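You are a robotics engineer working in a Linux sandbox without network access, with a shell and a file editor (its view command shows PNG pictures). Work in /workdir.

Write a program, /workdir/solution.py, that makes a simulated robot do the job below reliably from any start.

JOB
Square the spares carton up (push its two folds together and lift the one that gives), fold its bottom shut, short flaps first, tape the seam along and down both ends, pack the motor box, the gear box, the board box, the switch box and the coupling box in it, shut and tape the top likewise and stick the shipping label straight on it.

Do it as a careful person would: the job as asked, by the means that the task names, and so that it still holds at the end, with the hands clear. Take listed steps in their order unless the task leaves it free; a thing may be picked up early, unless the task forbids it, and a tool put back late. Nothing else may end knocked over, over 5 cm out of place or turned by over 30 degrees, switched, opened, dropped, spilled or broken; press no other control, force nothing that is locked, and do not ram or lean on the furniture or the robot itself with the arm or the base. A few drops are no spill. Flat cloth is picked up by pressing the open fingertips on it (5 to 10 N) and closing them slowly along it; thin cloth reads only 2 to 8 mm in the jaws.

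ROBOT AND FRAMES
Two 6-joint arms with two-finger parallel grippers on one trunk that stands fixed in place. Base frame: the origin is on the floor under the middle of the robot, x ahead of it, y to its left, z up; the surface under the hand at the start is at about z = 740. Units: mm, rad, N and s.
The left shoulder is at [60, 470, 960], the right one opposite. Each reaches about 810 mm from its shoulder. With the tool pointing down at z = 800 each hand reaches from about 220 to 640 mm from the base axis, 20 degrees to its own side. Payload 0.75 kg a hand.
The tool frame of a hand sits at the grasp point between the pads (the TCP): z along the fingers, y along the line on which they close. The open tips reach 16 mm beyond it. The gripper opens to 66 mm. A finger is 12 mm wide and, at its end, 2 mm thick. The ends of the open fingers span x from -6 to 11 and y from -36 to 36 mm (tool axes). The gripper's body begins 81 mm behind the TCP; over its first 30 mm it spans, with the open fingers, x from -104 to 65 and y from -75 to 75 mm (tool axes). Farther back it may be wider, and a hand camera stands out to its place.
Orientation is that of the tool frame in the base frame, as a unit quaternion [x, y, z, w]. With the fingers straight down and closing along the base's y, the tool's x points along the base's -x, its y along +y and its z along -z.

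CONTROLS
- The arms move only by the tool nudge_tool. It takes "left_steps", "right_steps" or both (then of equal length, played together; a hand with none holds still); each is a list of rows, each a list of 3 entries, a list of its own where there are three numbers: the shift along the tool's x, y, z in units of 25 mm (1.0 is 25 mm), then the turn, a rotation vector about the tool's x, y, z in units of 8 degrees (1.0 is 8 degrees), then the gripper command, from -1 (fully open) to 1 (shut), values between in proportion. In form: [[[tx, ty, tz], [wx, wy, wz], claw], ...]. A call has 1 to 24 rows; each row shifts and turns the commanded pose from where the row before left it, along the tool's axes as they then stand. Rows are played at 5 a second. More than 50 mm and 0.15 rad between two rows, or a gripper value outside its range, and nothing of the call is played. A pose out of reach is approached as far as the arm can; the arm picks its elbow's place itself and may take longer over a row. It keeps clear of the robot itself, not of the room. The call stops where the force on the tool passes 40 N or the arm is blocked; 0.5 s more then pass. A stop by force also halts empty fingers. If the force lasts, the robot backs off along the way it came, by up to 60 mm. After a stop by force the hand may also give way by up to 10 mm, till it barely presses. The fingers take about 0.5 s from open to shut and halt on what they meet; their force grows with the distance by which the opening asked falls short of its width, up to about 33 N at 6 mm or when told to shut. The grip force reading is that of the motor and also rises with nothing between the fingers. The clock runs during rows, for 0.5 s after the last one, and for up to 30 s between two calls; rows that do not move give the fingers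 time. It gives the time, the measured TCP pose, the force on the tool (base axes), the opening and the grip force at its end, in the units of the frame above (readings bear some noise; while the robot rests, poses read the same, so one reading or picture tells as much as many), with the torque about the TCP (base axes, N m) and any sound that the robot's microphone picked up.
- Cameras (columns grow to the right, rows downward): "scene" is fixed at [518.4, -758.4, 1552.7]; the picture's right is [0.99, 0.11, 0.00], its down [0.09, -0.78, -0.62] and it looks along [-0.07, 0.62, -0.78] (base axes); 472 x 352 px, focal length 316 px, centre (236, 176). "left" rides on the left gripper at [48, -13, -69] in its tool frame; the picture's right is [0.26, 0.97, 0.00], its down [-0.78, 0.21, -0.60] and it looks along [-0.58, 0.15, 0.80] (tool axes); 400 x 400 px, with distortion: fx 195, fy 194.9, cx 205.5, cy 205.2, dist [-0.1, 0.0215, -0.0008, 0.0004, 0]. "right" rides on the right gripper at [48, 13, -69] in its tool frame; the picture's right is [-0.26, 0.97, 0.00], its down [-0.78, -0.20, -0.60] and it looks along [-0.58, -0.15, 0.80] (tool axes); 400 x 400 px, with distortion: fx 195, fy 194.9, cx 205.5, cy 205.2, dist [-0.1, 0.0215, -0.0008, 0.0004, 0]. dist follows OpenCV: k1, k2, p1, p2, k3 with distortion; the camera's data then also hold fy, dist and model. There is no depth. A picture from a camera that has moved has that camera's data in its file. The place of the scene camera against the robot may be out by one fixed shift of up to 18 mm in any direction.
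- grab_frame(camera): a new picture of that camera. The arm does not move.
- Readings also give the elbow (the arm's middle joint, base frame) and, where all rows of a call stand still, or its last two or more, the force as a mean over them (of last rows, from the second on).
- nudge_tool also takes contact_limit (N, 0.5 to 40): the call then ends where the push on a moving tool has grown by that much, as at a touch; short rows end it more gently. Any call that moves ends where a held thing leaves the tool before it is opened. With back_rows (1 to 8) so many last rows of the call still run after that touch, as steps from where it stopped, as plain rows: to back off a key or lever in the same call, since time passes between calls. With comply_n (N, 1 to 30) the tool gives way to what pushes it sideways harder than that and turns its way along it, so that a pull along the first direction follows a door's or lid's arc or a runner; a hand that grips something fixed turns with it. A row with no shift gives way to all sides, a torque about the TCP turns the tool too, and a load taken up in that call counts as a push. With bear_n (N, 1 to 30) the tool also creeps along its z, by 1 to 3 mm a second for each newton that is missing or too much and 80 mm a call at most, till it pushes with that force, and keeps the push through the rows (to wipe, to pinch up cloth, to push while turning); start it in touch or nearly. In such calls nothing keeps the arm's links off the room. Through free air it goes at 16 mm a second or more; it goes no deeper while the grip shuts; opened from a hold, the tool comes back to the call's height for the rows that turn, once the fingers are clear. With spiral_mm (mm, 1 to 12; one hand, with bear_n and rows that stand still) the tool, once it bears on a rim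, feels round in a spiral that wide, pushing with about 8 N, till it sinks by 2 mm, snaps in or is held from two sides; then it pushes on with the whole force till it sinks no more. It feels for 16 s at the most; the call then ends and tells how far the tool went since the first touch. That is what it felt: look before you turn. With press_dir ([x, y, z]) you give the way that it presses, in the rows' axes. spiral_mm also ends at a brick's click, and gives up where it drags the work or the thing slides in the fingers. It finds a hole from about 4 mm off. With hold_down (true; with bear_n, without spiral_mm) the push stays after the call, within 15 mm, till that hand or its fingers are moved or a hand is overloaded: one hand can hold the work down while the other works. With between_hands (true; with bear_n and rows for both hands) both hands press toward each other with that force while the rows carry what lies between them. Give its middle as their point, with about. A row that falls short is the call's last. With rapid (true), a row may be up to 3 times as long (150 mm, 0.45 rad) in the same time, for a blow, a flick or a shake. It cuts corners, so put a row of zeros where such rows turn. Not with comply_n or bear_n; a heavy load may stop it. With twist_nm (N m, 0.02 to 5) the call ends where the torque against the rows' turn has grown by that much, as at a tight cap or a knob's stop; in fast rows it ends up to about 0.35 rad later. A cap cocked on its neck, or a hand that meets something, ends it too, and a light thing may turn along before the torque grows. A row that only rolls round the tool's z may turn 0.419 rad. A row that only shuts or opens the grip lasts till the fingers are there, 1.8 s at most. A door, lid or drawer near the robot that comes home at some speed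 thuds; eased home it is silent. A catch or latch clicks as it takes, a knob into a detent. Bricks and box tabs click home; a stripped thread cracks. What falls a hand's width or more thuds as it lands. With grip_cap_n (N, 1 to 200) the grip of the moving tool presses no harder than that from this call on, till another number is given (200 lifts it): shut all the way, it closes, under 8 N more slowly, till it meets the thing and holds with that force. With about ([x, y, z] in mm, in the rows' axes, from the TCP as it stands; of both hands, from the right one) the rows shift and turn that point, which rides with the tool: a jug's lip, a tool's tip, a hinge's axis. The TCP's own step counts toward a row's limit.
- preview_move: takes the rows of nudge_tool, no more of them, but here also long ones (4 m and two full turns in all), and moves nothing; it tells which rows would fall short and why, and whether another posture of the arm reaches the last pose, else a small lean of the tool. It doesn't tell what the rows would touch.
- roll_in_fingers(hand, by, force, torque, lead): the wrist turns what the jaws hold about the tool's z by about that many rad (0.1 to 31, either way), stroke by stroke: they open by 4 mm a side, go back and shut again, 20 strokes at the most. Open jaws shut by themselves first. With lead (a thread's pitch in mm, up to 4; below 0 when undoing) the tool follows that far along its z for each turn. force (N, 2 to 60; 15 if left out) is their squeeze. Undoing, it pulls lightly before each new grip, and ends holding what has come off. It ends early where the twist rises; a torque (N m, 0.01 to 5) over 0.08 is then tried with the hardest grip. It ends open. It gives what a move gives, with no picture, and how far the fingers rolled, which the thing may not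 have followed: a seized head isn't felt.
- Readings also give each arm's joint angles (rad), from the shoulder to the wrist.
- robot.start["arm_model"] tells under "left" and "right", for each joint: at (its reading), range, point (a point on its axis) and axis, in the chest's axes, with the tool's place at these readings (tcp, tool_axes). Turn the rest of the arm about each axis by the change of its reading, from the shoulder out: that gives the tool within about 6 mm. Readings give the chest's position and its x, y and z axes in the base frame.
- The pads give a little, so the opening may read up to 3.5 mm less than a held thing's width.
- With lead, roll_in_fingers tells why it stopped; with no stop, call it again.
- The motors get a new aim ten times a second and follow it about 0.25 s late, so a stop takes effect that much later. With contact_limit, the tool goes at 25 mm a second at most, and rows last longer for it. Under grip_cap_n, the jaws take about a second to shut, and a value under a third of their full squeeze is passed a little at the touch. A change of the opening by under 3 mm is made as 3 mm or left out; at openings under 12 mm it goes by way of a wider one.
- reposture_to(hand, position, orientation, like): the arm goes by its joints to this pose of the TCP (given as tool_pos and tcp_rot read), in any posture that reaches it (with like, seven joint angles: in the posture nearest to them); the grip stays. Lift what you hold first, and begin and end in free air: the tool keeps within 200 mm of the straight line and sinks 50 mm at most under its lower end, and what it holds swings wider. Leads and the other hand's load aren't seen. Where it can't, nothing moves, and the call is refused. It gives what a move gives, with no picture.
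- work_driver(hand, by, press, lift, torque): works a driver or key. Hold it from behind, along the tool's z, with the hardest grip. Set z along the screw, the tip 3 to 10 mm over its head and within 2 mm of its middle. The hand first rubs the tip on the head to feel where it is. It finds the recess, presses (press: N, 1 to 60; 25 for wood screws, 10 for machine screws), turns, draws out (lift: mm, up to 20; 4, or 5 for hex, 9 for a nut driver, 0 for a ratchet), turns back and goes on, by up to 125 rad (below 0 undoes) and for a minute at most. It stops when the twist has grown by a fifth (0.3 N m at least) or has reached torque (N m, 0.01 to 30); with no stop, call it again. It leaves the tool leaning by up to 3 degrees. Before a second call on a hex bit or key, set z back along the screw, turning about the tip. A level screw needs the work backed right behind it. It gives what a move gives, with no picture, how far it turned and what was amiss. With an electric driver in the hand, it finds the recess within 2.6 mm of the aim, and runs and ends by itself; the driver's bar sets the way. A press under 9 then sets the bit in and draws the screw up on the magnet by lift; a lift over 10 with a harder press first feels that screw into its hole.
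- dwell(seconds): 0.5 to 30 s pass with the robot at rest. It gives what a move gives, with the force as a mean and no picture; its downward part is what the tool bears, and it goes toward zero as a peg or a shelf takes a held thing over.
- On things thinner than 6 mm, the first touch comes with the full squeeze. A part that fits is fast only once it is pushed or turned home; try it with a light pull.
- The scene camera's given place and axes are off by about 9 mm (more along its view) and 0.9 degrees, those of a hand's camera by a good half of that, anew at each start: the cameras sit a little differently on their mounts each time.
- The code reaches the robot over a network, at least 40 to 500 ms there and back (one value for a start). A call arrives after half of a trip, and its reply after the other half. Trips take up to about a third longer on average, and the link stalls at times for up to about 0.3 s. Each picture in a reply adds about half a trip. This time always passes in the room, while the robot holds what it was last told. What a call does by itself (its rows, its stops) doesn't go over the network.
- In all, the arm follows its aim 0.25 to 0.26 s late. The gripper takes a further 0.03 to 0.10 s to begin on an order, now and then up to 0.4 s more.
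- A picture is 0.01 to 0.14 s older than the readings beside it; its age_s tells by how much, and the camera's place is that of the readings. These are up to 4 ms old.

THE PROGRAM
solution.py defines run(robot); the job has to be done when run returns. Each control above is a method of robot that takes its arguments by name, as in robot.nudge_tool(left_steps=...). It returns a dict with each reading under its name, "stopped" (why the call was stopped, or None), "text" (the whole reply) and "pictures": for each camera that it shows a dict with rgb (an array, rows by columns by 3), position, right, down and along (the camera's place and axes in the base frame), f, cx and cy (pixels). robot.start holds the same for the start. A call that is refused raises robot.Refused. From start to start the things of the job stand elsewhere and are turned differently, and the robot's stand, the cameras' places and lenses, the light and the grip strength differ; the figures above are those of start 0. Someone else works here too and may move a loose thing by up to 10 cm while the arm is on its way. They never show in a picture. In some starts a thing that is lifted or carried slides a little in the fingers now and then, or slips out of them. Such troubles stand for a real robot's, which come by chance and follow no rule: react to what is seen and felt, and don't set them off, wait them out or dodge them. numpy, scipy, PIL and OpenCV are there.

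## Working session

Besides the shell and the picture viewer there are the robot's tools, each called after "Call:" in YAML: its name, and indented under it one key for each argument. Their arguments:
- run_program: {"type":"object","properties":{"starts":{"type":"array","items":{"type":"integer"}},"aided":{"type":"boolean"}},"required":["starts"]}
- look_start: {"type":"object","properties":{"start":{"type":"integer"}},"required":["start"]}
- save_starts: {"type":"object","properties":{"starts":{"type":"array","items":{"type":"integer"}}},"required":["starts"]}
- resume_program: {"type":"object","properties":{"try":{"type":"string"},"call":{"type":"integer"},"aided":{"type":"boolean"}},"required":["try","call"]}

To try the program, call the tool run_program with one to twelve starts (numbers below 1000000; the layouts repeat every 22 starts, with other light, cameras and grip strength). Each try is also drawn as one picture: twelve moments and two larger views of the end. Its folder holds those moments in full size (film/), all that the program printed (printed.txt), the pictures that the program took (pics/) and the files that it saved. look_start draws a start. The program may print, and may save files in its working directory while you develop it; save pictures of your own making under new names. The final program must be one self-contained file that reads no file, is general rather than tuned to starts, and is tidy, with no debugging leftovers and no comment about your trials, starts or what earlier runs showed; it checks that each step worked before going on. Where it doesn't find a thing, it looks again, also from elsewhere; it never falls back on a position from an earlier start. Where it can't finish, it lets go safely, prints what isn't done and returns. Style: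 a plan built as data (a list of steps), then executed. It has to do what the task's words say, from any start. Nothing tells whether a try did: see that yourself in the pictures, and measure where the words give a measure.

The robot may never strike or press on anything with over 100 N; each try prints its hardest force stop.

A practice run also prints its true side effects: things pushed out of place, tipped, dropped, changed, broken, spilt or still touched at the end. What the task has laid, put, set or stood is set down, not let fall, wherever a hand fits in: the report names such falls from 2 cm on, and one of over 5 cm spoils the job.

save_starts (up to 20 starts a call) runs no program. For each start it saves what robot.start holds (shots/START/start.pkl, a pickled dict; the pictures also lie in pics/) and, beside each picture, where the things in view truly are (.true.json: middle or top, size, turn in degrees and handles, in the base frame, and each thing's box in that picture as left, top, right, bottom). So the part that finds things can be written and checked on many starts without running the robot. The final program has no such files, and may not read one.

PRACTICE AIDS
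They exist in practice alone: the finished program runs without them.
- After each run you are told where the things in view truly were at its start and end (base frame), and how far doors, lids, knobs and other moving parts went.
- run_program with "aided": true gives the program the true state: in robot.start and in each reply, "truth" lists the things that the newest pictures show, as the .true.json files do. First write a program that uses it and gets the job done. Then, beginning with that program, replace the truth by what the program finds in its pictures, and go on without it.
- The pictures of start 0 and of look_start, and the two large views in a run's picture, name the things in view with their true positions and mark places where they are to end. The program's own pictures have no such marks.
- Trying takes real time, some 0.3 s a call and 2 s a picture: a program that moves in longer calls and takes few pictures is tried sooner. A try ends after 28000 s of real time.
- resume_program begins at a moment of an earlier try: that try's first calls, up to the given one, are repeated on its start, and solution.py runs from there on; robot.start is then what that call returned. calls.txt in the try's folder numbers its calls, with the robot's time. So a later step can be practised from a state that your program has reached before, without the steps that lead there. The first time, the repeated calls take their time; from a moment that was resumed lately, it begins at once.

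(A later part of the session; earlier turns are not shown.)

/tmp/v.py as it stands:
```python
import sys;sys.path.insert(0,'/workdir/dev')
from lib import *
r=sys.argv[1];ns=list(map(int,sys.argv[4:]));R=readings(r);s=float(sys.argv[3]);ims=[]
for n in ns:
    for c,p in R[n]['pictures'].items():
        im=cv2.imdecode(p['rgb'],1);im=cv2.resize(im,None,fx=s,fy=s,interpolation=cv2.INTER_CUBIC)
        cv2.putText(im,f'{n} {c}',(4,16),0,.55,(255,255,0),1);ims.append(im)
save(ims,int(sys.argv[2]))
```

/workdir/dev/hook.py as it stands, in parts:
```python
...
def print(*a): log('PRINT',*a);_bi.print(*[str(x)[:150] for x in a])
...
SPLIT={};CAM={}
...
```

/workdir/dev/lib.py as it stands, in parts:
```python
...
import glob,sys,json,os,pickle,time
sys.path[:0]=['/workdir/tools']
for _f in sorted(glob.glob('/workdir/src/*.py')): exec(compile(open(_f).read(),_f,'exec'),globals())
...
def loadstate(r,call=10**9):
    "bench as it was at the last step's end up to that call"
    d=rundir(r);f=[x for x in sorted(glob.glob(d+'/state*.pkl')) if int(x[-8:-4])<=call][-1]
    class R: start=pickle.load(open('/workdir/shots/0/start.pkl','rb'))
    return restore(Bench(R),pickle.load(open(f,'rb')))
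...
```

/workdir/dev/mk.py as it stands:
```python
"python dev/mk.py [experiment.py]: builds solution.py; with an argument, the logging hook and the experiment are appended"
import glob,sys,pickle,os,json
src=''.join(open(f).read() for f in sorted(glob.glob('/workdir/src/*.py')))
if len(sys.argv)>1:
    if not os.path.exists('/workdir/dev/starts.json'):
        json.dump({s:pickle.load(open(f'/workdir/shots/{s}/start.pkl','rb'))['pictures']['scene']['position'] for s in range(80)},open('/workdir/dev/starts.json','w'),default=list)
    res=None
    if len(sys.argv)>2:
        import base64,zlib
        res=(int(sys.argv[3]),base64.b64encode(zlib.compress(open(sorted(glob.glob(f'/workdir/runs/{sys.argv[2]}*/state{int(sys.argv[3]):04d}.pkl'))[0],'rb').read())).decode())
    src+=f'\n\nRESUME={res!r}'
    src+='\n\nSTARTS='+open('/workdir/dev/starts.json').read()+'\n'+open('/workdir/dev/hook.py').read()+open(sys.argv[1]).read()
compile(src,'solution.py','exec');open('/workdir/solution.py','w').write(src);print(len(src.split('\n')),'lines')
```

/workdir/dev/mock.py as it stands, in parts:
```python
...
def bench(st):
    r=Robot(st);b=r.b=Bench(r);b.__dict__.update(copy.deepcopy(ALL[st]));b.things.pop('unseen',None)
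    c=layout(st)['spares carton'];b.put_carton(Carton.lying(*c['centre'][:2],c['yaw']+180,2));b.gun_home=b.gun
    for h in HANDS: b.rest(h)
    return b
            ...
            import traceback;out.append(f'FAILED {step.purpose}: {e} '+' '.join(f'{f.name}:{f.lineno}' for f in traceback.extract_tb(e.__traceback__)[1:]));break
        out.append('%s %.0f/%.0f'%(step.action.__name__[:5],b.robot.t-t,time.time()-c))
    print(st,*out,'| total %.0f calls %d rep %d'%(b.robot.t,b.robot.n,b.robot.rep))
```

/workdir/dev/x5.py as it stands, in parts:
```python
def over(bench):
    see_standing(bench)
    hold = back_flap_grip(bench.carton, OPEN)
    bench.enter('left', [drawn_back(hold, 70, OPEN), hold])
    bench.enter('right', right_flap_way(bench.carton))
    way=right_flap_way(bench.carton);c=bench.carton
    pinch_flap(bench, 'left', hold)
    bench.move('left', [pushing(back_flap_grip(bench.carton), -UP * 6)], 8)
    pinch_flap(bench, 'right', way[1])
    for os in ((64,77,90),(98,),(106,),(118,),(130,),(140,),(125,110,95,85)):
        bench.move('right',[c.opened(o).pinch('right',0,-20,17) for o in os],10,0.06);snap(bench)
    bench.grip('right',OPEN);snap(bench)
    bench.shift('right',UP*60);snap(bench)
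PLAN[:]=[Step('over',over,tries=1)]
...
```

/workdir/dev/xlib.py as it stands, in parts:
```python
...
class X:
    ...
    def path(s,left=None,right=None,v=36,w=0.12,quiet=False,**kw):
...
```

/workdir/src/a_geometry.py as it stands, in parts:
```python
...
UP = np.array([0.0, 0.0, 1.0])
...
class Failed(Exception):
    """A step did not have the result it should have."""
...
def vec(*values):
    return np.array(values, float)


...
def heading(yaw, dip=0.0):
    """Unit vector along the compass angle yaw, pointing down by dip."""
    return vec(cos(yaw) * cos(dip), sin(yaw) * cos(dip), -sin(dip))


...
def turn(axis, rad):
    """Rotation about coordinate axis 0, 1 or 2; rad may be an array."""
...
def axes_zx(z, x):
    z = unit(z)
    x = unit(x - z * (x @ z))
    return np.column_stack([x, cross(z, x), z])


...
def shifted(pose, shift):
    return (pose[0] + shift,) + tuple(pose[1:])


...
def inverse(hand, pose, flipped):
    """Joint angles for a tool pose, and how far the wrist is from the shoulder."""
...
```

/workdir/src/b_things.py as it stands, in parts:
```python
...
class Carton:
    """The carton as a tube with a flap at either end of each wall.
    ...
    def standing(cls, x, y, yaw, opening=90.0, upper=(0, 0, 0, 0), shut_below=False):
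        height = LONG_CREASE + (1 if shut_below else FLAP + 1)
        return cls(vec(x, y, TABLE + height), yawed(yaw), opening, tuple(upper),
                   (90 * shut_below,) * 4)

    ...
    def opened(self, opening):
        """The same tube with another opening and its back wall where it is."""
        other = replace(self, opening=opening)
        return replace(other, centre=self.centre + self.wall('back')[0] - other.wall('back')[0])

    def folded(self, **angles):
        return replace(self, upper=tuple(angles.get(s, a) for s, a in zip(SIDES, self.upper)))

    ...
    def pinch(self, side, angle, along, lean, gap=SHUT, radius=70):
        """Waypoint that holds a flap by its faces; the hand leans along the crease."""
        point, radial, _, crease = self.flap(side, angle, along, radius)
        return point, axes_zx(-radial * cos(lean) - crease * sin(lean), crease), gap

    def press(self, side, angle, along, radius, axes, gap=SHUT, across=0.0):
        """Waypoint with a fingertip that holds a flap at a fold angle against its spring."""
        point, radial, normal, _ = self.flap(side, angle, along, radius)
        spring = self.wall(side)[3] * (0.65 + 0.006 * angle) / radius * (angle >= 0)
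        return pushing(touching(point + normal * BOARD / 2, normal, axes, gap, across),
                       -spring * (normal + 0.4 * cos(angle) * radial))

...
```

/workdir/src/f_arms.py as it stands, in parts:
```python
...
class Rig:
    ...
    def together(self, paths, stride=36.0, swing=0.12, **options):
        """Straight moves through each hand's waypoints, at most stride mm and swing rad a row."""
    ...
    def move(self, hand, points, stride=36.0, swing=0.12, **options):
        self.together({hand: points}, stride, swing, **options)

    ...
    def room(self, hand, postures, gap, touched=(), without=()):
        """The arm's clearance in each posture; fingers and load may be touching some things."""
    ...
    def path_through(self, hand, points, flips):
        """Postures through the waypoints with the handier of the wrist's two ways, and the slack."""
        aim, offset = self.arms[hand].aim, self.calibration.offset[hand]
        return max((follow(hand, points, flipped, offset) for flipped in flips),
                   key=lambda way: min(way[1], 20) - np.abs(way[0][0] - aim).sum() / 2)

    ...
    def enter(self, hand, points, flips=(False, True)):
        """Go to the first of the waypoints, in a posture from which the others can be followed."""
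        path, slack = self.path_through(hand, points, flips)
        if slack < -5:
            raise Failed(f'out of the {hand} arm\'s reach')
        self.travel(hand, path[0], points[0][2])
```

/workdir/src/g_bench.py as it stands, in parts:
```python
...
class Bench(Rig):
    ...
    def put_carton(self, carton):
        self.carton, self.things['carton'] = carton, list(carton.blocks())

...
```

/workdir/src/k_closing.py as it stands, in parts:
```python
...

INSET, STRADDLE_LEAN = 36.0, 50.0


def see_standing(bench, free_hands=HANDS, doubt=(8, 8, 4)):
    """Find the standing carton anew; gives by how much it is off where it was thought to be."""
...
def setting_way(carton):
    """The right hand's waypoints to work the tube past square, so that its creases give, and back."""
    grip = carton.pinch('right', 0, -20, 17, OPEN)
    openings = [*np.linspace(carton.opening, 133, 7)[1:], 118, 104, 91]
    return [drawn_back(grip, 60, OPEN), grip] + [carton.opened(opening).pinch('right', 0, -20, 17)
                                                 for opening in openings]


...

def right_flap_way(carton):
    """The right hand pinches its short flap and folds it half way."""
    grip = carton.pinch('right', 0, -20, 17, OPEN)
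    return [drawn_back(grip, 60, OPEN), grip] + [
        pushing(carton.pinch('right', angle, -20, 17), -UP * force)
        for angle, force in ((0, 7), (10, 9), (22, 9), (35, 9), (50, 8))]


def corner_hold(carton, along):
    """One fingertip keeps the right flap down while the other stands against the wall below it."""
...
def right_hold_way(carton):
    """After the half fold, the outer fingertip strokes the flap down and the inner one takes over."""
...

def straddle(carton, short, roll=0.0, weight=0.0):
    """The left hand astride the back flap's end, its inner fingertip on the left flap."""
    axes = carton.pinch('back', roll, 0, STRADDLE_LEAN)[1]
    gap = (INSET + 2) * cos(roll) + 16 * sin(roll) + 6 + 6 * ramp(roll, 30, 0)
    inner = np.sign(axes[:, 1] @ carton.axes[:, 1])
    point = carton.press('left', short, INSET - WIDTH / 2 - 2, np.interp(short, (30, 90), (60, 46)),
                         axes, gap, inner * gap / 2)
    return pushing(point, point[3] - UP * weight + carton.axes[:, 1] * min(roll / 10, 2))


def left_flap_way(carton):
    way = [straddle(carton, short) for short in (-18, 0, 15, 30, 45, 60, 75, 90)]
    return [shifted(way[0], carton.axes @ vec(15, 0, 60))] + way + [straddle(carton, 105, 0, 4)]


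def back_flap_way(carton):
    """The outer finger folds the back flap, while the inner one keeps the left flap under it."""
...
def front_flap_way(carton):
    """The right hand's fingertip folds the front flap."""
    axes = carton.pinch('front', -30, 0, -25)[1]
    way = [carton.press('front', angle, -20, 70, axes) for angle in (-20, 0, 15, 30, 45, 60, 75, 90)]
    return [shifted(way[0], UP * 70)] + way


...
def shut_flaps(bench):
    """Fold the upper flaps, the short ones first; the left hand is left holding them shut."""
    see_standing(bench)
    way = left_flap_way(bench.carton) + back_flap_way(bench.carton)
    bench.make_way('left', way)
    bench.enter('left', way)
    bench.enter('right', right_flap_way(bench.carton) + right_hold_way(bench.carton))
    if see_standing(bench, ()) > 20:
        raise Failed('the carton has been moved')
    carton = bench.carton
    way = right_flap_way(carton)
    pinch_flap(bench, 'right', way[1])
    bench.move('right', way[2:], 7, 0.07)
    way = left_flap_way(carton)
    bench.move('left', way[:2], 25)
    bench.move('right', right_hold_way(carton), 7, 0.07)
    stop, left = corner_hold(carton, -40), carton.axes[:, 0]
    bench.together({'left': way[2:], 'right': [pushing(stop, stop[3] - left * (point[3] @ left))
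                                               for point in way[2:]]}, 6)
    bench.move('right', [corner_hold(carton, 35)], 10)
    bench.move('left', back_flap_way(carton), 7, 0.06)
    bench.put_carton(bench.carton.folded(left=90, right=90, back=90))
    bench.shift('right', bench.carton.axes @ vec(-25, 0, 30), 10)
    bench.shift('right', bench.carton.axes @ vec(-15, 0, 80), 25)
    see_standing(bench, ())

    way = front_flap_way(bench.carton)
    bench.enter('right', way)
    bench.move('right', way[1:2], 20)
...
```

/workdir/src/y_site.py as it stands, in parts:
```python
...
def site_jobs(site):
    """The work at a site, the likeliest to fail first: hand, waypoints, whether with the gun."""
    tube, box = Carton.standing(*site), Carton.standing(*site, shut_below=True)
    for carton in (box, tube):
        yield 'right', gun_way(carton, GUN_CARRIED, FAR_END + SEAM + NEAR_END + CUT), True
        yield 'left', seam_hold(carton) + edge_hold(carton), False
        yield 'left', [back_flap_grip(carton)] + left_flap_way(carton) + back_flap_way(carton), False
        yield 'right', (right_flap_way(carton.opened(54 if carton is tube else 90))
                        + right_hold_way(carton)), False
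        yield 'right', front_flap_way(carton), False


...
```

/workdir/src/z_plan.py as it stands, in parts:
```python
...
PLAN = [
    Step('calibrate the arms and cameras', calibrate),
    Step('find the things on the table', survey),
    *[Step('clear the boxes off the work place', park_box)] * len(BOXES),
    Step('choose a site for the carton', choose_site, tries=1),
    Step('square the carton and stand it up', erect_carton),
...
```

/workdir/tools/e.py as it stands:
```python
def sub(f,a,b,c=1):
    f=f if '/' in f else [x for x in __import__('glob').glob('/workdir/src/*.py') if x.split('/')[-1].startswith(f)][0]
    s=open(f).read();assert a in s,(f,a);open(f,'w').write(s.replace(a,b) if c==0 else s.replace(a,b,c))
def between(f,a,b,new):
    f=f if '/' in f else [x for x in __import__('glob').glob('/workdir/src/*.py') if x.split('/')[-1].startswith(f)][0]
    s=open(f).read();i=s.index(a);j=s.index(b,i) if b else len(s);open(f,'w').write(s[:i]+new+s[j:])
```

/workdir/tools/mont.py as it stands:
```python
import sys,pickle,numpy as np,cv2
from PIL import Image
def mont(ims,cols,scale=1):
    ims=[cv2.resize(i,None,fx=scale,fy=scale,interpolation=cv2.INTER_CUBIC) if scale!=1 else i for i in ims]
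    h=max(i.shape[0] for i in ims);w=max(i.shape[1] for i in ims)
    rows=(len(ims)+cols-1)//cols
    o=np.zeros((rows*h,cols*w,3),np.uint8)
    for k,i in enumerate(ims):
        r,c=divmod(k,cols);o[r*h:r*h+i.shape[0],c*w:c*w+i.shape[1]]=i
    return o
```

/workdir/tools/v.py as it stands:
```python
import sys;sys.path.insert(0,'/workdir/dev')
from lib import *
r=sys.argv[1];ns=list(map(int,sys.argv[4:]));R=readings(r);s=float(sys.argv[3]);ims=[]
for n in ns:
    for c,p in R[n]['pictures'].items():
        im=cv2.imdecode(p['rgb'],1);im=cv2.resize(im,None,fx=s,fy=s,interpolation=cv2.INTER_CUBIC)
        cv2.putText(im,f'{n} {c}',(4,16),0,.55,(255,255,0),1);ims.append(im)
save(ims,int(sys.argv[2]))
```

View /workdir/v/a.png

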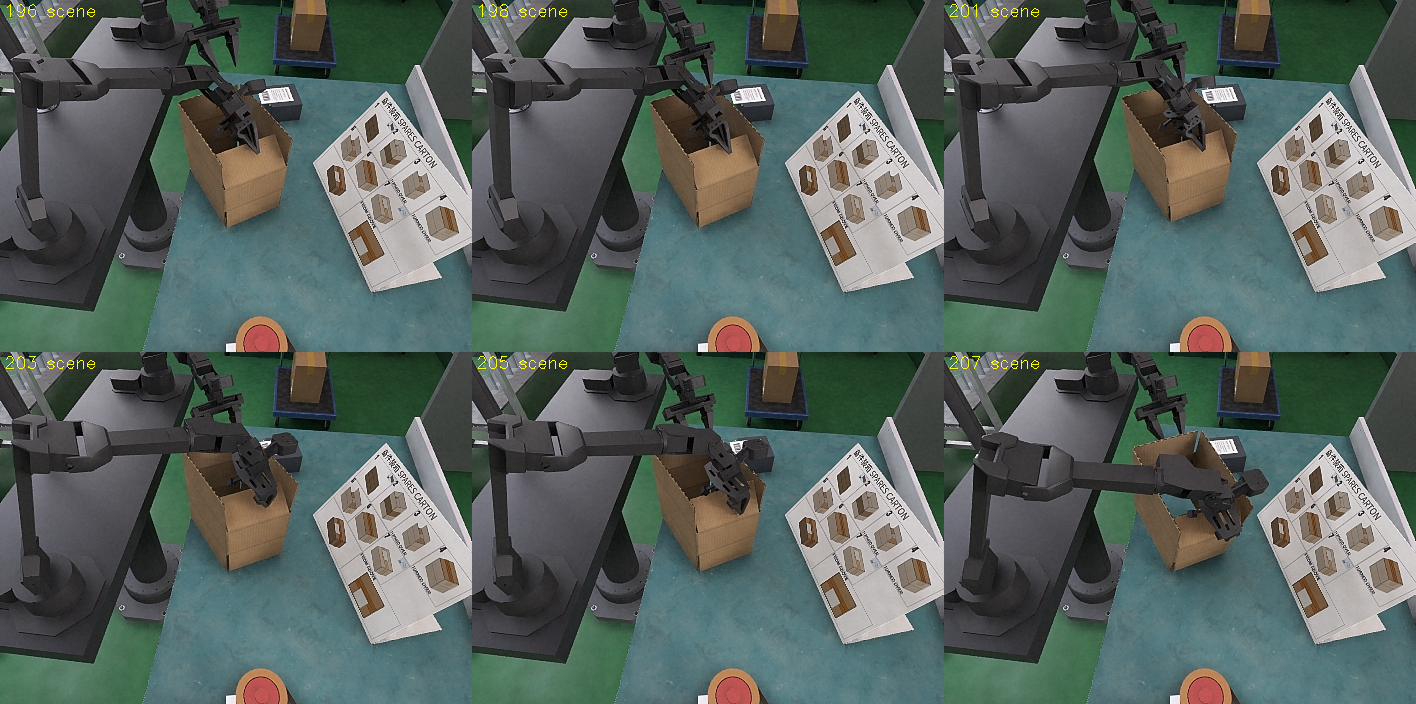

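```bash
cd /workdir && python - <<'E'
import sys;sys.path.insert(0,'/workdir/tools')
from e import *
between('k_closing','def right_flap_way(carton):','def straddle(','''def right_flap_way(carton):
    """A fingertip folds the right flap, in line with the left hand, and moves on to its front half."""
    axes = carton.pinch('right', -50, 0, 12)[1]
    way = [carton.press('right', angle, along, np.interp(angle, (30, 90), (60, 50)), axes)
           for angle, along in [(angle, -48) for angle in SHORT_ANGLES] + [(97, -40), (97, 35)]]
    return [shifted(way[0], carton.axes @ vec(-15, 0, 60))] + way


''')
sub('k_closing','INSET, STRADDLE_LEAN = 36.0, 50.0','INSET, STRADDLE_LEAN = 36.0, 50.0\nSHORT_ANGLES = (-18, 0, 15, 30, 45, 60, 75, 90)')
sub('k_closing','for short in (-18, 0, 15, 30, 45, 60, 75, 90)]','for short in SHORT_ANGLES]')
between('k_closing',"    bench.enter('right', right_flap_way(bench.carton) + right_hold_way(bench.carton))","    bench.move('left', back_flap_way(carton), 7, 0.06)","""    bench.enter('right', right_flap_way(bench.carton))
    if see_standing(bench, ()) > 20:
        raise Failed('the carton has been moved')
    carton = bench.carton
    left, right = left_flap_way(carton), right_flap_way(carton)
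    bench.together({'left': left[:2], 'right': right[:2]}, 20)
    bench.together({'left': left[2:], 'right': right[2:-1]}, 6)
    bench.move('right', right[-1:], 10)
""")
sub('y_site',"""(right_flap_way(carton.opened(54 if carton is tube else 90))
                        + right_hold_way(carton)), False""","right_flap_way(carton), False")
sub('y_site',"""        yield 'right', front_flap_way(carton), False""","""        yield 'right', front_flap_way(carton), False
    yield 'right', setting_way(tube.opened(54)), False""")
E
cat > /tmp/t20.py <<'E'
import sys;sys.path.insert(0,'/workdir/dev')
from lib import *
b=loadstate('070_start0',183);c=b.carton;sq=c
def rooms(h,W,cs):
    out=[]
    for w,cc in zip(W,cs):
        b.put_carton(cc);q,sl=b.path_through(h,[w],(False,))
        out.append('%.0f/%.0f'%(b.room(h,q,w[2],['carton'],('arm',))[0],sl))
    print(h,*out)
W=right_flap_way(sq);rooms('right',W,[sq.folded(right=a) for a in (0,0,0,15,30,45,60,75,90,97,97)])
W=left_flap_way(sq);rooms('left',W,[sq.folded(right=97,left=a) for a in (0,0,0,15,30,45,60,75,90,105)])
W=back_flap_way(sq);rooms('left',W,[sq.folded(right=97,left=100,back=a) for a in (5,20,35,48,52,60,70,82,90,90)])
E
python /tmp/t20.py; cat > dev/x4.py <<'E'
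SPLIT['shut_flaps']=2;CAM['left']='left'
PLAN[:]=PLAN[-1:]
def back_off(b): pass
E
python dev/mk.py dev/x4.py 070_start0 183
```

```text
right 78/-18 39/9 46/16 49/22 50/30 47/37 43/43 37/48 34/52 36/61 -4/127
left 114/80 89/50 75/60 68/67 53/66 37/54 24/49 18/50 18/54 18/56
left 20/56 20/53 15/50 -3/48 4/18 -4/14 -0/18 16/24 32/28 42/30
2230 lines
```

Call:
resume_program:
  try: "070_start0"
  call: 183
  aided: true

```text
start 0: the program ran to its end; ended at 381 s after 2 calls; force stops 0; side effects: none; picture: runs/071_start0/film.png
truly, at the start (base frame, mm): spares carton middle [420.0, -255.0, 742.0], turned -71.0 degrees; motor box middle [376.0, -40.0, 763.0], turned -94.0 degrees; spares carton inside top [378.0, -269.0, 828.0], turned -71.0 degrees; gear box middle [441.0, 102.0, 756.0], turned 21.0 degrees; board box middle [501.0, -26.0, 751.0], turned -78.0 degrees; switch box middle [379.0, 196.0, 753.0], turned 48.0 degrees; coupling box middle [593.0, -156.0, 755.0], turned 106.0 degrees; shipping label middle [557.0, 163.0, 815.0], turned -75.0 degrees; spares carton left bottom flap middle [323.0, -251.0, 749.0], turned to 0.0 degrees (shut 90.0, open 0.0); spares carton left wall middle [408.0, -221.0, 749.0], turned to 2.0 degrees (shut 90.0, open 0.0); spares carton front bottom flap middle [331.0, -286.0, 742.0], turned to 0.0 degrees (shut 90.0, open 0.0); spares carton left top flap middle [493.0, -192.0, 749.0], turned to 0.0 degrees (shut 90.0, open 0.0); spares carton front top flap middle [508.0, -223.0, 742.0], turned to 0.0 degrees (shut 90.0, open 0.0); spares carton back bottom flap middle [388.0, -446.0, 752.0], turned to 0.0 degrees (shut 90.0, open 0.0); spares carton back wall middle [476.0, -415.0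, 752.0], turned to 178.0 degrees (shut 90.0, open 0.0); label feeder middle [582.0, 169.0, 777.0], turned -75.0 degrees
truly, at the end (base frame, mm): spares carton middle [373.0, -244.0, 876.0], turned -54.0 degrees; spares carton inside top [444.0, -193.0, 921.0], turned -54.0 degrees; gear box middle [479.0, -904.0, 756.0], turned -46.0 degrees; shipping label middle [557.0, 163.0, 815.0], turned -75.0 degrees; spares carton right bottom flap middle [518.0, -297.0, 966.0], turned to -0.2 degrees (shut 90.0, open 0.0); spares carton left bottom flap middle [375.0, -98.0, 966.0], turned to -1.5 degrees (shut 90.0, open 0.0); spares carton back bottom flap middle [521.0, -152.0, 970.0], turned to -0.3 degrees (shut 90.0, open 0.0); spares carton front bottom flap middle [373.0, -244.0, 970.0], turned to -0.0 degrees (shut 90.0, open 0.0); spares carton right wall middle [518.0, -297.0, 876.0], turned to 85.9 degrees (shut 90.0, open 0.0); spares carton left wall middle [376.0, -99.0, 876.0], turned to 85.9 degrees (shut 90.0, open 0.0); spares carton back wall middle [521.0, -152.0, 876.0], turned to 94.1 degrees (shut 90.0, open 0.0); spares carton left top flap middle [376.0, -98.0, 787.0], turned to -1.4 degrees (shut 90.0, open 0.0); spares carton right top flap middle [518.0, -297.0, 787.0], turned to 0.0 degrees (shut 90.0, open 0.0); spares carton back top flap middle [521.0, -152.0, 783.0], turned to -0.8 degrees (shut 90.0, open 0.0); spares carton front top flap middle [374.0, -243.0, 783.0], turned to 1.9 degrees (shut 90.0, open 0.0); label feeder middle [582.0, 169.0, 777.0], turned -75.0 degrees
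truly, parts that move: spares carton left bottom flap turns from 90 (shut) to 0 (open) degrees: 0 at the start, -6.8 to 0.8 on the way, -1.5 at the end; spares carton left wall turns from 90 (shut) to 0 (open) degrees: 2 at the start, 2 to 131 on the way, 85.9 at the end; spares carton front bottom flap turns from 90 (shut) to 0 (open) degrees: 0 at the start, 0 to 0 on the way, -0 at the end; spares carton left top flap turns from 90 (shut) to 0 (open) degrees: 0 at the start, -1.4 to 0 on the way, -1.4 at the end; spares carton front top flap turns from 90 (shut) to 0 (open) degrees: 0 at the start, 0 to 1.9 on the way, 1.9 at the end; spares carton back bottom flap turns from 90 (shut) to 0 (open) degrees: 0 at the start, -0.3 to 0.6 on the way, -0.3 at the end; spares carton back wall turns from 90 (shut) to 0 (open) degrees: 178 at the start, 49 to 178 on the way, 94.1 at the end; spares carton right bottom flap turns from 90 (shut) to 0 (open) degrees: -0 at the start, -0.5 to -0 on the way, -0.2 at the end
trouble in "fold the bottom shut": out of the right arm's reach
not done: fold the bottom shut
```

```bash
cd /workdir && dev/p 071 200
```

```text
/workdir/runs/071_start0
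START 0
resumed; lags [array([ 1.3,  0.7, -2.5]), array([ 0.5, -1.7,  2.6])]
== fold the bottom shut () call 183 t378
  #184 see [ 450.3 -195.3  126.    87. ] -> [ 450.3 -195.3  126.    87. ] front [ 377.4 -242.8  877.5] | truth  [373, -244, 876] y-54.0 t90; backW 94; leftW 86; rightW 86
PRINT trouble in "fold the bottom shut": out of the right arm's reach
   cpu 0 site [ 452.6 -194.1  119.6]
MARK 185
PRINT not done: fold the bottom shut
```

```bash
cd /workdir && sed -n 1,301p src/a_geometry.py
```

```text
"""Erect, tape, pack, close and label the spares carton with two arms.

Lengths are in mm. Joint angles are in rad, all other angles in degrees.
A pose is (position, axes), with the frame's axes as the columns of a matrix.
"""
import copy
import itertools
from dataclasses import dataclass, replace

import cv2
import numpy as np
from scipy.ndimage import map_coordinates, uniform_filter1d
from scipy.optimize import least_squares
from scipy.spatial.transform import Rotation

HANDS = ('left', 'right')
OTHER = {'left': 'right', 'right': 'left'}
TABLE = 740.0
UP = np.array([0.0, 0.0, 1.0])
SIGNS = np.array(list(itertools.product((-1.0, 1.0), repeat=3)))
LATTICE = np.array(list(itertools.product((-1.0, 0.0, 1.0), repeat=3)))


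class Failed(Exception):
    """A step did not have the result it should have."""


class Slipped(Failed):
    """A held thing has left the fingers."""


# ---------------------------------------------------------------- geometry

def vec(*values):
    return np.array(values, float)


def norm(v):
    return float(np.linalg.norm(v))


def unit(v):
    return np.asarray(v, float) / norm(v)


def cross(a, b):
    return vec(a[1] * b[2] - a[2] * b[1], a[2] * b[0] - a[0] * b[2], a[0] * b[1] - a[1] * b[0])


def sin(degrees):
    return np.sin(np.radians(degrees))


def cos(degrees):
    return np.cos(np.radians(degrees))


def heading(yaw, dip=0.0):
    """Unit vector along the compass angle yaw, pointing down by dip."""
    return vec(cos(yaw) * cos(dip), sin(yaw) * cos(dip), -sin(dip))


def bearing(v):
    return float(np.degrees(np.arctan2(v[1], v[0])))


def ramp(value, zero, one):
    return np.clip((value - zero) / (one - zero), 0, 1)


def turn(axis, rad):
    """Rotation about coordinate axis 0, 1 or 2; rad may be an array."""
    i, j = (axis + 1) % 3, (axis + 2) % 3
    m = np.zeros(np.shape(rad) + (3, 3))
    m[..., axis, axis] = 1
    m[..., i, i] = m[..., j, j] = np.cos(rad)
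    m[..., j, i] = np.sin(rad)
    m[..., i, j] = -m[..., j, i]
    return m


def yawed(yaw):
    return turn(2, np.radians(yaw))


def spin(rotation_vector):
    return cv2.Rodrigues(np.array(rotation_vector, float))[0]


def spin_of(axes):
    return Rotation.from_matrix(axes).as_rotvec()


def axes_zx(z, x):
    z = unit(z)
    x = unit(x - z * (x @ z))
    return np.column_stack([x, cross(z, x), z])


def axes_zy(z, y):
    z = unit(z)
    y = unit(y - z * (y @ z))
    return np.column_stack([cross(y, z), y, z])


def compose(a, b):
    return a[0] + a[1] @ b[0], a[1] @ b[1]


def invert(a):
    return -a[1].T @ a[0], a[1].T


def shifted(pose, shift):
    return (pose[0] + shift,) + tuple(pose[1:])


def between(a, b, stride, swing):
    """Poses from a (left out) to b, at most stride mm and swing rad apart."""
    return blend(a, b, step_count(a, b, stride, swing))


def step_count(a, b, stride, swing):
    need = max(norm(b[0] - a[0]) / stride, norm(spin_of(a[1].T @ b[1])) / swing)
    return max(1, int(np.ceil(need - 1e-6)))


def blend(a, b, count):
    twist = spin_of(a[1].T @ b[1])
    return [(a[0] + (b[0] - a[0]) * t, a[1] @ spin(twist * t))
            for t in np.arange(1, count + 1) / count]


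def block(centre, axes, size):
    """A cuboid as four rows: its centre and its three half edges."""
    return np.vstack([centre, (axes * np.asarray(size, float) / 2).T])


def corners(blocks):
    blocks = np.asarray(blocks)
    return blocks[..., :1, :] + SIGNS @ blocks[..., 1:, :]


def room_to_blocks(balls, blocks):
    """Distance of each ball (x, y, z, radius) from the nearest block."""
    blocks = np.asarray(blocks)
    half = np.linalg.norm(blocks[:, 1:], axis=2)
    edges = blocks[:, 1:] / half[..., None]
    along = (balls[..., :3] @ edges.reshape(-1, 3).T).reshape(balls.shape[:-1] + half.shape)
    out = np.abs(along - np.einsum('nij,nj->ni', edges, blocks[:, 0])) - half
    distance = np.linalg.norm(np.maximum(out, 0), axis=-1) + np.minimum(out.max(-1), 0)
    return distance.min(-1) - balls[..., 3]


def room_between(blocks, others):
    """Distance between two sets of blocks, going by points spread over them."""
    def spread(parts):
        points = np.asarray(parts)[:, :1] + LATTICE @ np.asarray(parts)[:, 1:]
        return np.insert(points.reshape(-1, 3), 3, 0, axis=1)
    return min(room_to_blocks(spread(blocks), others).min(),
               room_to_blocks(spread(others), blocks).min())


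def room_to_balls(balls, others):
    """Distance of each ball from the nearest of the other balls."""
    a, b = balls[..., :3], others[:, :3]
    square = (a * a).sum(-1)[..., None] + (b * b).sum(-1) - 2 * a @ b.T
    return (np.sqrt(np.maximum(square, 0)) - others[:, 3]).min(-1) - balls[..., 3]


# -------------------------------------------------------------- kinematics

SHOULDER = {'left': vec(60, 470, 960), 'right': vec(60, -470, 960)}
MIRROR = {'left': vec(-1, 1, 1, -1, 1, -1), 'right': np.ones(6)}
CAMERA = {'left': vec(48, -13, -69), 'right': vec(48, 13, -69)}
UPPER_ARM, FOREARM, HAND_LENGTH, CRANK = 305.9, 300.0, 199.7, 0.1974
REACH = 600.0
LOWEST = vec(-3.054, -1.815, 0.035, -3.054, -1.833, -3.054)
HIGHEST = vec(3.054, 1.222, 3.107, 3.054, 2.199, 3.054)
TOOL_IN_WRIST = np.array([[0, 0, 1.0], [0, 1, 0], [-1, 0, 0]])
OPEN, SHUT = 66.0, 0.0
TIP = 16.0
FINGER_SHAPE = vec(-1.6, 8.3, 0, 2, -24.8, 21.4, 6.4, 29.4)
PLATFORM = block(vec(-120, 0, 783), np.eye(3), (600, 1400, 100))


def joints(reading, hand):
    angles = reading[f'{hand}_joint angles']
    return vec(*angles[:2], *angles[3:]) * MIRROR[hand]


def links(hand, q):
    """Tool position and axes, elbow, wrist and joint axes; q may be a stack of postures."""
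    q = np.asarray(q, float)
    waist = turn(2, q[..., 0])
    elbow = SHOULDER[hand] + (waist @ turn(1, q[..., 1] + CRANK))[..., 2] * UPPER_ARM
    forearm = waist @ turn(1, q[..., 1] + q[..., 2] - np.pi / 2)
    wrist = elbow + forearm[..., 0] * FOREARM
    rolled = forearm @ turn(0, q[..., 3])
    axes = rolled @ turn(1, q[..., 4]) @ turn(0, q[..., 5]) @ TOOL_IN_WRIST
    hinges = (waist[..., 2], waist[..., 1], waist[..., 1], forearm[..., 0], rolled[..., 1],
              axes[..., 2])
    return wrist + axes[..., 2] * HAND_LENGTH, axes, elbow, wrist, hinges


def forward(hand, q):
    return links(hand, q)[:2]


def inverse(hand, pose, flipped):
    """Joint angles for a tool pose, and how far the wrist is from the shoulder."""
    wrist = pose[0] - pose[1][:, 2] * HAND_LENGTH - SHOULDER[hand]
    span = norm(wrist)
    length = np.clip(span, 20, UPPER_ARM + FOREARM - 1e-6)
    slope = np.arctan2(np.hypot(wrist[0], wrist[1]), wrist[2])
    inner = np.arccos((UPPER_ARM ** 2 + length ** 2 - FOREARM ** 2) / (2 * UPPER_ARM * length))
    outer = np.arccos((FOREARM ** 2 + length ** 2 - UPPER_ARM ** 2) / (2 * FOREARM * length))
    waist, shoulder = np.arctan2(wrist[1], wrist[0]), slope - inner - CRANK
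    elbow = slope + outer - shoulder
    rest = (turn(2, waist) @ turn(1, shoulder + elbow - np.pi / 2)).T @ pose[1] @ TOOL_IN_WRIST.T
    side = -1 if flipped else 1
    bend = side * np.arccos(np.clip(rest[0, 0], -1, 1))
    roll = np.arctan2(side * rest[1, 0], -side * rest[2, 0])
    twist = np.arctan2(side * rest[0, 1], side * rest[0, 2])
    return vec(waist, shoulder, elbow, roll, bend, twist), span


def follow(hand, poses, flipped, offset):
    """Postures along straight moves through the poses, and about how many mm they have to spare."""
    fine = [poses[0]] + [p for a, b in zip(poses, poses[1:]) for p in between(a, b, 30, 0.15)]
    path, spans = zip(*(inverse(hand, pose, flipped) for pose in fine))
    path = np.array(path)
    jump = np.abs(np.diff(path, axis=0)).max(initial=0)
    read = path - offset
    spare = min((read - LOWEST).min() - 0.03, (HIGHEST - read).min() - 0.03,
                np.abs(read[:, 4]).min() - 0.12, 0.8 - jump)
    return path, min(spare * 200, REACH - max(spans))


def joint_torques(hand, q, forces):
    """Joint torques (N m) of forces given as (point, force, number of joints that bear it)."""
    _, _, elbow, wrist, hinges = links(hand, q)
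    pivots = [SHOULDER[hand]] * 2 + [elbow] + [wrist] * 3
    torque = np.zeros(6)
    for point, force, count in forces:
        for j in range(count):
            torque[j] += cross(point - pivots[j], force) @ hinges[j] / 1000
    return torque


def hand_balls(hand, gap):
    """The gripper as balls in its tool frame; the first FINGER_BALLS are the fingers."""
    balls = []
    for z, side in itertools.product((13, 4, -6, -18, -32, -46, -62), (-1, 1)):
        share = min(1, (TIP - z) / 64)
        radius = 1 + 10 * share
        spread = (6 + 22 * share if z > -55 else 19) - radius
        balls += [(x + 1, side * (gap / 2 + 6 * share + radius), z, radius + 1)
                  for x in (-spread, 0, spread)]
    balls += [(x, y, -91, 15) for x in (-7, 7) for y in np.linspace(-63, 63, 7)]
    balls += [(-8, 0, -122, 28), (-8, 0, -150, 28), (0, 0, -180, 26), (0, 0, -200, 28),
              (-45, 0, -115, 20), (-62, 0, -110, 21), (-82, 0, -107, 27),
              (30, CAMERA[hand][1], -84, 9), (49, CAMERA[hand][1], -75, 14)]
    return np.array(balls, float)


FINGER_BALLS = 42
FOREARM_BALLS = np.array([(0.12, 36), (0.25, 38), (0.38, 30), (0.5, 26), (0.62, 26), (0.75, 30),
                          (0.88, 36), (1, 40)])
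UPPER_ARM_BALLS = np.array([(0.15, 36), (0.3, 36), (0.45, 36), (0.6, 36), (0.75, 36), (0.9, 40)])


def arm_balls(hand, q, on_tool):
    """The whole arm as balls in the base frame, beginning with the balls on_tool."""
    position, axes, elbow, wrist, _ = (np.asarray(part) for part in links(hand, q))
    centres = [position[..., None, :] + on_tool[:, :3] @ np.swapaxes(axes, -1, -2)]
    for start, end, balls in ((wrist, elbow, FOREARM_BALLS),
                              (elbow, SHOULDER[hand], UPPER_ARM_BALLS)):
        centres.append(start[..., None, :] + balls[:, :1] * (end - start)[..., None, :])
    centres = np.concatenate(centres, axis=-2)
    radii = np.concatenate([on_tool[:, 3], FOREARM_BALLS[:, 1], UPPER_ARM_BALLS[:, 1]])
    radii = np.broadcast_to(radii[:, None], centres.shape[:-1] + (1,))
    return np.concatenate([centres, radii], axis=-1)


def touching(point, normal, axes, gap, across=0.0):
    """Waypoint that sets the fingers' end (across: along the jaws' line) on a face."""
    corner = np.interp(axes[:, 0] @ normal, (-0.2, 0.2), FINGER_SHAPE[1::-1])
    return point - axes @ vec(corner, across, TIP), axes, gap


def pushing(waypoint, force):
    return tuple(waypoint[:3]) + (force,)


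def force_of(waypoint):
    return waypoint[3] if len(waypoint) > 3 else np.zeros(3)


def drawn_back(waypoint, distance, gap):
    return waypoint[0] - waypoint[1][:, 2] * distance, waypoint[1], gap
```

```bash
cd /workdir && cat > /tmp/t21.py <<'E'
import sys;sys.path.insert(0,'/workdir/dev')
from lib import *
b=loadstate('070_start0',183)
res=[]
sites=[(452,-194,120,False),(452,-194,126,True),(430,-180,114,False),(470,-210,118,True)]
def way(c,dy,dip,roll):
    z=heading(c.yaw+dy,dip);axes=axes_zx(z,UP)@turn(2,np.radians(roll))
    W=[c.press('right',a,al,np.interp(a,(30,90),(60,50)),axes) for a,al in [(a,-48) for a in SHORT_ANGLES]+[(97,-40),(97,35)]]
    return [shifted(W[0],c.axes@vec(-15,0,60))]+W
for dy,dip,roll in itertools.product((0,-15,-30,-45),(35,45,55,65,75),(0,45,-45,90,-90)):
    sl=[];rm=[]
    for s in sites:
        c=Carton.standing(*s[:3],shut_below=s[3]);W=way(c,dy,dip,roll)
        q,k=b.path_through('right',W,(False,True));sl.append(k)
        if s==sites[0]:
            fl=q[0][4]<0
            for w,a in zip(W,(0,0,0,15,30,45,60,75,90,97,97)):
                b.put_carton(c.folded(right=a));rm.append(b.room('right',inverse('right',w,fl)[0],0,['carton'],('arm',)))
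    res.append((min(min(sl),2*min(rm)),dy,dip,roll,np.round(sl),np.round(rm),fl))
for r in sorted(res,key=lambda r:-r[0])[:12]: print(r)
E
python /tmp/t21.py
```

```text
(np.float64(4.365556742762145), -30, 35, 0, array([ 51.,  46., 100.,  67.]), array([94., 56., 42., 41., 29., 22., 19., 18., 18., 10.,  2.]), np.False_)
(1.1052546920650457, -15, 35, 0, array([ 7.,  1., 56., 21.]), array([75., 47., 57., 64., 55., 46., 35., 27., 23., 30., 10.]), np.False_)
(np.float64(0.8258091861058787), -30, 35, -90, array([41., 37., 90., 57.]), array([85., 42., 39., 44., 51., 52., 50., 45., 37., 33.,  0.]), np.False_)
(np.float64(-1.3214719869382598), -45, 35, 0, array([ 94.,  93., 138., 113.]), array([83., 31., 18., 16., 14., 11.,  9.,  9.,  9.,  1., -1.]), np.False_)
(-3.723720305649067, -15, 45, -45, array([-4., -3., 43., 15.]), array([57., 24., 34., 41., 47., 42., 29., 18.,  6.,  5.,  2.]), np.False_)
(np.float64(-4.596356892308222), -15, 35, -45, array([ 1., -4., 51., 16.]), array([36., 21., 30., 38., 45., 46., 33., 21., 15., 18., -2.]), np.False_)
(np.float64(-5.306343673430614), -15, 45, 0, array([ 2.,  2., 48., 21.]), array([85., 56., 61., 62., 53., 43., 29., 22., 20., 24., -3.]), np.False_)
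(np.float64(-6.212332701475997), -30, 45, -45, array([34., 36., 80., 54.]), array([76., 55., 55., 59., 49., 41., 32., 25., 17., 20., -3.]), np.False_)
(-6.257740236536392, -15, 35, -90, array([-2., -6., 47., 13.]), array([77., 25., 34., 38., 41., 41., 42., 36., 33., 38., -3.]), np.False_)
(-8.219784775886183, -15, 55, -45, array([-8., -2., 35., 14.]), array([77., 35., 45., 51., 55., 40., 28., 17.,  6.,  3.,  5.]), np.False_)
(np.float64(-9.947666884309143), -30, 75, 90, array([ 1., 19., 34., 30.]), array([106.,  62.,  65.,  58.,  45.,  30.,  16.,   5.,   4.,  12.,  -5.]), np.False_)
(np.float64(-11.967620581614113), -30, 65, 90, array([12., 26., 50., 40.]), array([107.,  58.,  59.,  60.,  49.,  35.,  23.,  16.,  14.,   2.,  -6.]), np.True_)
```

```bash
cd /workdir && python - <<'E'
import sys;sys.path.insert(0,'/workdir/tools')
from e import *
between('k_closing',"    axes = carton.pinch('right', -50, 0, 12)[1]","    return [shifted(way[0], carton.axes @ vec(-15, 0, 60))]","""    stations = [(angle, -48, -28) for angle in SHORT_ANGLES] + [(97, -40, -22), (97, 35, 0)]
    way = [carton.press('right', angle, along, np.interp(angle, (30, 90), (60, 50)),
                        axes_zx(heading(carton.yaw + slant, 35), UP))
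           for angle, along, slant in stations]
""")
E
python /tmp/t20.py; python dev/mk.py dev/x4.py 070_start0 183
```

```text
right 80/18 49/44 49/53 50/61 38/68 29/74 25/81 24/85 24/88 26/78 26/81
left 114/80 89/50 75/60 68/67 53/66 37/54 24/49 18/50 18/54 18/56
left 20/56 20/53 15/50 -3/48 4/18 -4/14 -0/18 16/24 32/28 42/30
2231 lines
```

Call:
resume_program:
  try: "070_start0"
  call: 183
  aided: true

```text
start 0: the program ran to its end; ended at 429 s after 45 calls; force stops 0; side effects: sc carton back is still touched; picture: runs/072_start0/film.png
truly, at the start (base frame, mm): spares carton middle [420.0, -255.0, 742.0], turned -71.0 degrees; motor box middle [376.0, -40.0, 763.0], turned -94.0 degrees; spares carton inside top [378.0, -269.0, 828.0], turned -71.0 degrees; gear box middle [441.0, 102.0, 756.0], turned 21.0 degrees; board box middle [501.0, -26.0, 751.0], turned -78.0 degrees; switch box middle [379.0, 196.0, 753.0], turned 48.0 degrees; coupling box middle [593.0, -156.0, 755.0], turned 106.0 degrees; shipping label middle [557.0, 163.0, 815.0], turned -75.0 degrees; spares carton left bottom flap middle [323.0, -251.0, 749.0], turned to 0.0 degrees (shut 90.0, open 0.0); spares carton left wall middle [408.0, -221.0, 749.0], turned to 2.0 degrees (shut 90.0, open 0.0); spares carton front bottom flap middle [331.0, -286.0, 742.0], turned to 0.0 degrees (shut 90.0, open 0.0); spares carton left top flap middle [493.0, -192.0, 749.0], turned to 0.0 degrees (shut 90.0, open 0.0); spares carton front top flap middle [508.0, -223.0, 742.0], turned to 0.0 degrees (shut 90.0, open 0.0); spares carton back bottom flap middle [388.0, -446.0, 752.0], turned to 0.0 degrees (shut 90.0, open 0.0); spares carton back wall middle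 [476.0, -415.0, 752.0], turned to 178.0 degrees (shut 90.0, open 0.0); label feeder middle [582.0, 169.0, 777.0], turned -75.0 degrees
truly, at the end (base frame, mm): spares carton middle [351.0, -236.0, 870.0], turned -11.0 degrees; spares carton inside top [364.0, -168.0, 938.0], turned -11.0 degrees; shipping label middle [557.0, 163.0, 815.0], turned -75.0 degrees; spares carton back wall middle [489.0, -139.0, 908.0], turned to 133.5 degrees (shut 90.0, open 0.0); spares carton right bottom flap middle [533.0, -237.0, 975.0], turned to 1.3 degrees (shut 90.0, open 0.0); spares carton back bottom flap middle [483.0, -166.0, 998.0], turned to -1.2 degrees (shut 90.0, open 0.0); spares carton back top flap middle [494.0, -112.0, 818.0], turned to -0.1 degrees (shut 90.0, open 0.0); spares carton left wall middle [301.0, -163.0, 889.0], turned to 46.5 degrees (shut 90.0, open 0.0); spares carton right wall middle [539.0, -212.0, 889.0], turned to 46.5 degrees (shut 90.0, open 0.0); spares carton left bottom flap middle [296.0, -189.0, 975.0], turned to 0.6 degrees (shut 90.0, open 0.0); spares carton left top flap middle [305.0, -136.0, 804.0], turned to -1.3 degrees (shut 90.0, open 0.0); spares carton right top flap middle [544.0, -186.0, 803.0], turned to 0.0 degrees (shut 90.0, open 0.0); spares carton front top flap middle [356.0, -207.0, 781.0], turned to 1.6 degrees (shut 90.0, open 0.0); spares carton front bottom flap middle [345.0, -264.0, 959.0], turned to -1.3 degrees (shut 90.0, open 0.0); label feeder middle [582.0, 169.0, 777.0], turned -75.0 degrees; leaflet middle [848.0, -249.0, 873.0], turned -72.0 degrees
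truly, parts that move: spares carton left bottom flap turns from 90 (shut) to 0 (open) degrees: 0 at the start, -1.5 to 3.7 on the way, 0.6 at the end; spares carton left wall turns from 90 (shut) to 0 (open) degrees: 2 at the start, 2 to 85.9 on the way, 46.5 at the end; spares carton front bottom flap turns from 90 (shut) to 0 (open) degrees: 0 at the start, -1.5 to 0 on the way, -1.3 at the end; spares carton left top flap turns from 90 (shut) to 0 (open) degrees: 0 at the start, -5 to 0 on the way, -1.3 at the end; spares carton front top flap turns from 90 (shut) to 0 (open) degrees: 0 at the start, -0.1 to 8.1 on the way, 1.6 at the end; spares carton back bottom flap turns from 90 (shut) to 0 (open) degrees: 0 at the start, -1.8 to 0 on the way, -1.2 at the end; spares carton back wall turns from 90 (shut) to 0 (open) degrees: 178 at the start, 94.1 to 178 on the way, 133.5 at the end; spares carton right bottom flap turns from 90 (shut) to 0 (open) degrees: -0.2 at the start, -0.2 to 4.2 on the way, 1.3 at the end
trouble in "fold the bottom shut": the carton does not show where or as it should be
not done: fold the bottom shut
```

```bash
cd /workdir && dev/p 072 200
```

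```text
/workdir/runs/072_start0
START 0
resumed; lags [array([ 1.3,  0.7, -2.5]), array([ 0.5, -1.7,  2.6])]
== fold the bottom shut () call 183 t378
  #184 see [ 450.3 -195.3  126.    87. ] -> [ 450.3 -195.2  126.1   87. ] front [ 377.4 -242.8  877.5] | truth  [373, -244, 876] y-54.0 t90; backW 94; frontT 2; leftW 86; rightW 86
  #187 see [ 450.3 -195.2  126.1   87. ] -> [ 451.5 -195.2  126.9   85.1] front [ 377.8 -241.4  877.5] | truth  [373, -244, 876] y-54.0 t90; backW 94; frontT 2; leftW 86; rightW 86
#188 t388 shut_flaps:1931 | l lag(0,0,-1) r0 g50.4 F(0,0,0) est(1,-1,0) rd3 | r lag(1,1,6) r1 g0.0 F(0,0,0) est(2,0,-1) rd17
    snap 189:  [373, -244, 876] y-54.0 t90; backW 94; frontT 2; leftW 86; rightW 86
#191 t391 shut_flaps:1932 | l lag(-1,0,-6) r0 g50.4 F(1,-2,-1) est(-2,2,0) rd16 | r lag(-1,4,1) r1 g0.0 F(-1,2,-1) est(1,1,-1) rd19
    snap 192:  [372, -233, 876] y-33.0 t90; backW 118; leftB 3; leftW 62; rightB 4; rightW 62
#194 t394 shut_flaps:1932 | l lag(-3,1,-11) r1 g50.4 F(1,-1,-3) est(0,0,-1) rd19 | r lag(0,-1,-4) r1 g0.0 F(-1,1,-2) est(0,2,-1) rd16
    snap 195:  [384, -203, 876] y-20.0 t90; backB -2; backW 142; leftB 4; leftW 38; rightB 4; rightW 38
#197 t397 shut_flaps:1932 | l lag(-5,0,-15) r2 g50.4 F(0,-1,-4) est(1,0,0) rd8 | r lag(1,-4,-7) r1 g0.0 F(0,0,-4) est(0,2,-1) rd5
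    snap 198:  [391, -199, 876] y-15.0 t90; backW 149; leftB 2; leftW 31; rightB 2; rightW 31
#200 t400 shut_flaps:1932 | l lag(-5,-4,2) r1 g50.7 F(0,1,-9) est(3,-2,-9) rd19 | r lag(2,-4,-9) r1 g0.0 F(0,0,-4) est(0,0,0) rd14
    snap 201:  [391, -202, 877] y-15.0 t90; backT -2; backW 150; frontT 2; leftW 30; rightW 30
#203 t403 shut_flaps:1933 | r lag(3,-4,-8) r1 g0.0 F(0,0,-4) est(-1,0,-1) rd16
    snap 204:  [366, -201, 877] y-35.0 t90; backW 140; leftW 40; rightW 40
#205 t407 shut_flaps:1934 | l lag(-10,1,-34) r4 g47.3 F(-2,-1,-9) est(-2,1,0) rd14
    snap 206:  [364, -203, 876] y-34.0 t90; backW 142; leftW 38; rightW 38
#208 t410 shut_flaps:1934 | l lag(0,-4,10) r4 g41.2 F(-2,-1,-6) est(-3,1,-5) rd16
    snap 209:  [353, -213, 877] y-26.0 t84; backW 145; leftB 3; leftT -5; leftW 34; rightW 34
#211 t414 shut_flaps:1934 | l lag(-7,-1,-18) r2 g38.1 F(-1,-1,-4) est(-1,0,-1) rd7
    snap 212: backW 148; leftW 32; rightW 32
#214 t418 shut_flaps:1934 | l lag(0,5,-21) r3 g44.0 F(0,0,-5) est(-1,0,0) rd22
    snap 215: backW 149; leftW 31; rightW 31
#217 t421 shut_flaps:1934 | l lag(-3,10,-33) r5 g0.0 F(0,0,-10) est(2,-5,-4) rd10
    snap 218: backW 135; leftW 45; rightW 45
#220 t424 shut_flaps:1936 | r lag(1,-1,2) r1 g0.0 F(0,0,0) est(-1,0,0) rd15
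    snap 221: backW 134; leftW 46; rightW 46
#222 t426 shut_flaps:1937 | r lag(1,-1,2) r0 g0.0 F(0,0,0) est(0,0,-1) rd19
    snap 223:  [351, -236, 870] y-11.0 t73; backW 134; frontT 2; leftW 46; rightW 46
  #228 see FAILED guess [ 451.5 -195.2  126.9   85.1] | truth  [351, -236, 870] y-11.0 t73; backW 134; frontT 2; leftW 46; rightW 46
PRINT trouble in "fold the bottom shut": the carton does not show where or as it should be
   cpu 2 site [ 452.6 -194.1  119.6]
MARK 228
PRINT not done: fold the bottom shut
```

```bash
cd /workdir && python tools/v.py 072 3 1 189 192 195 190 193 196
```

```text
(no output)
```

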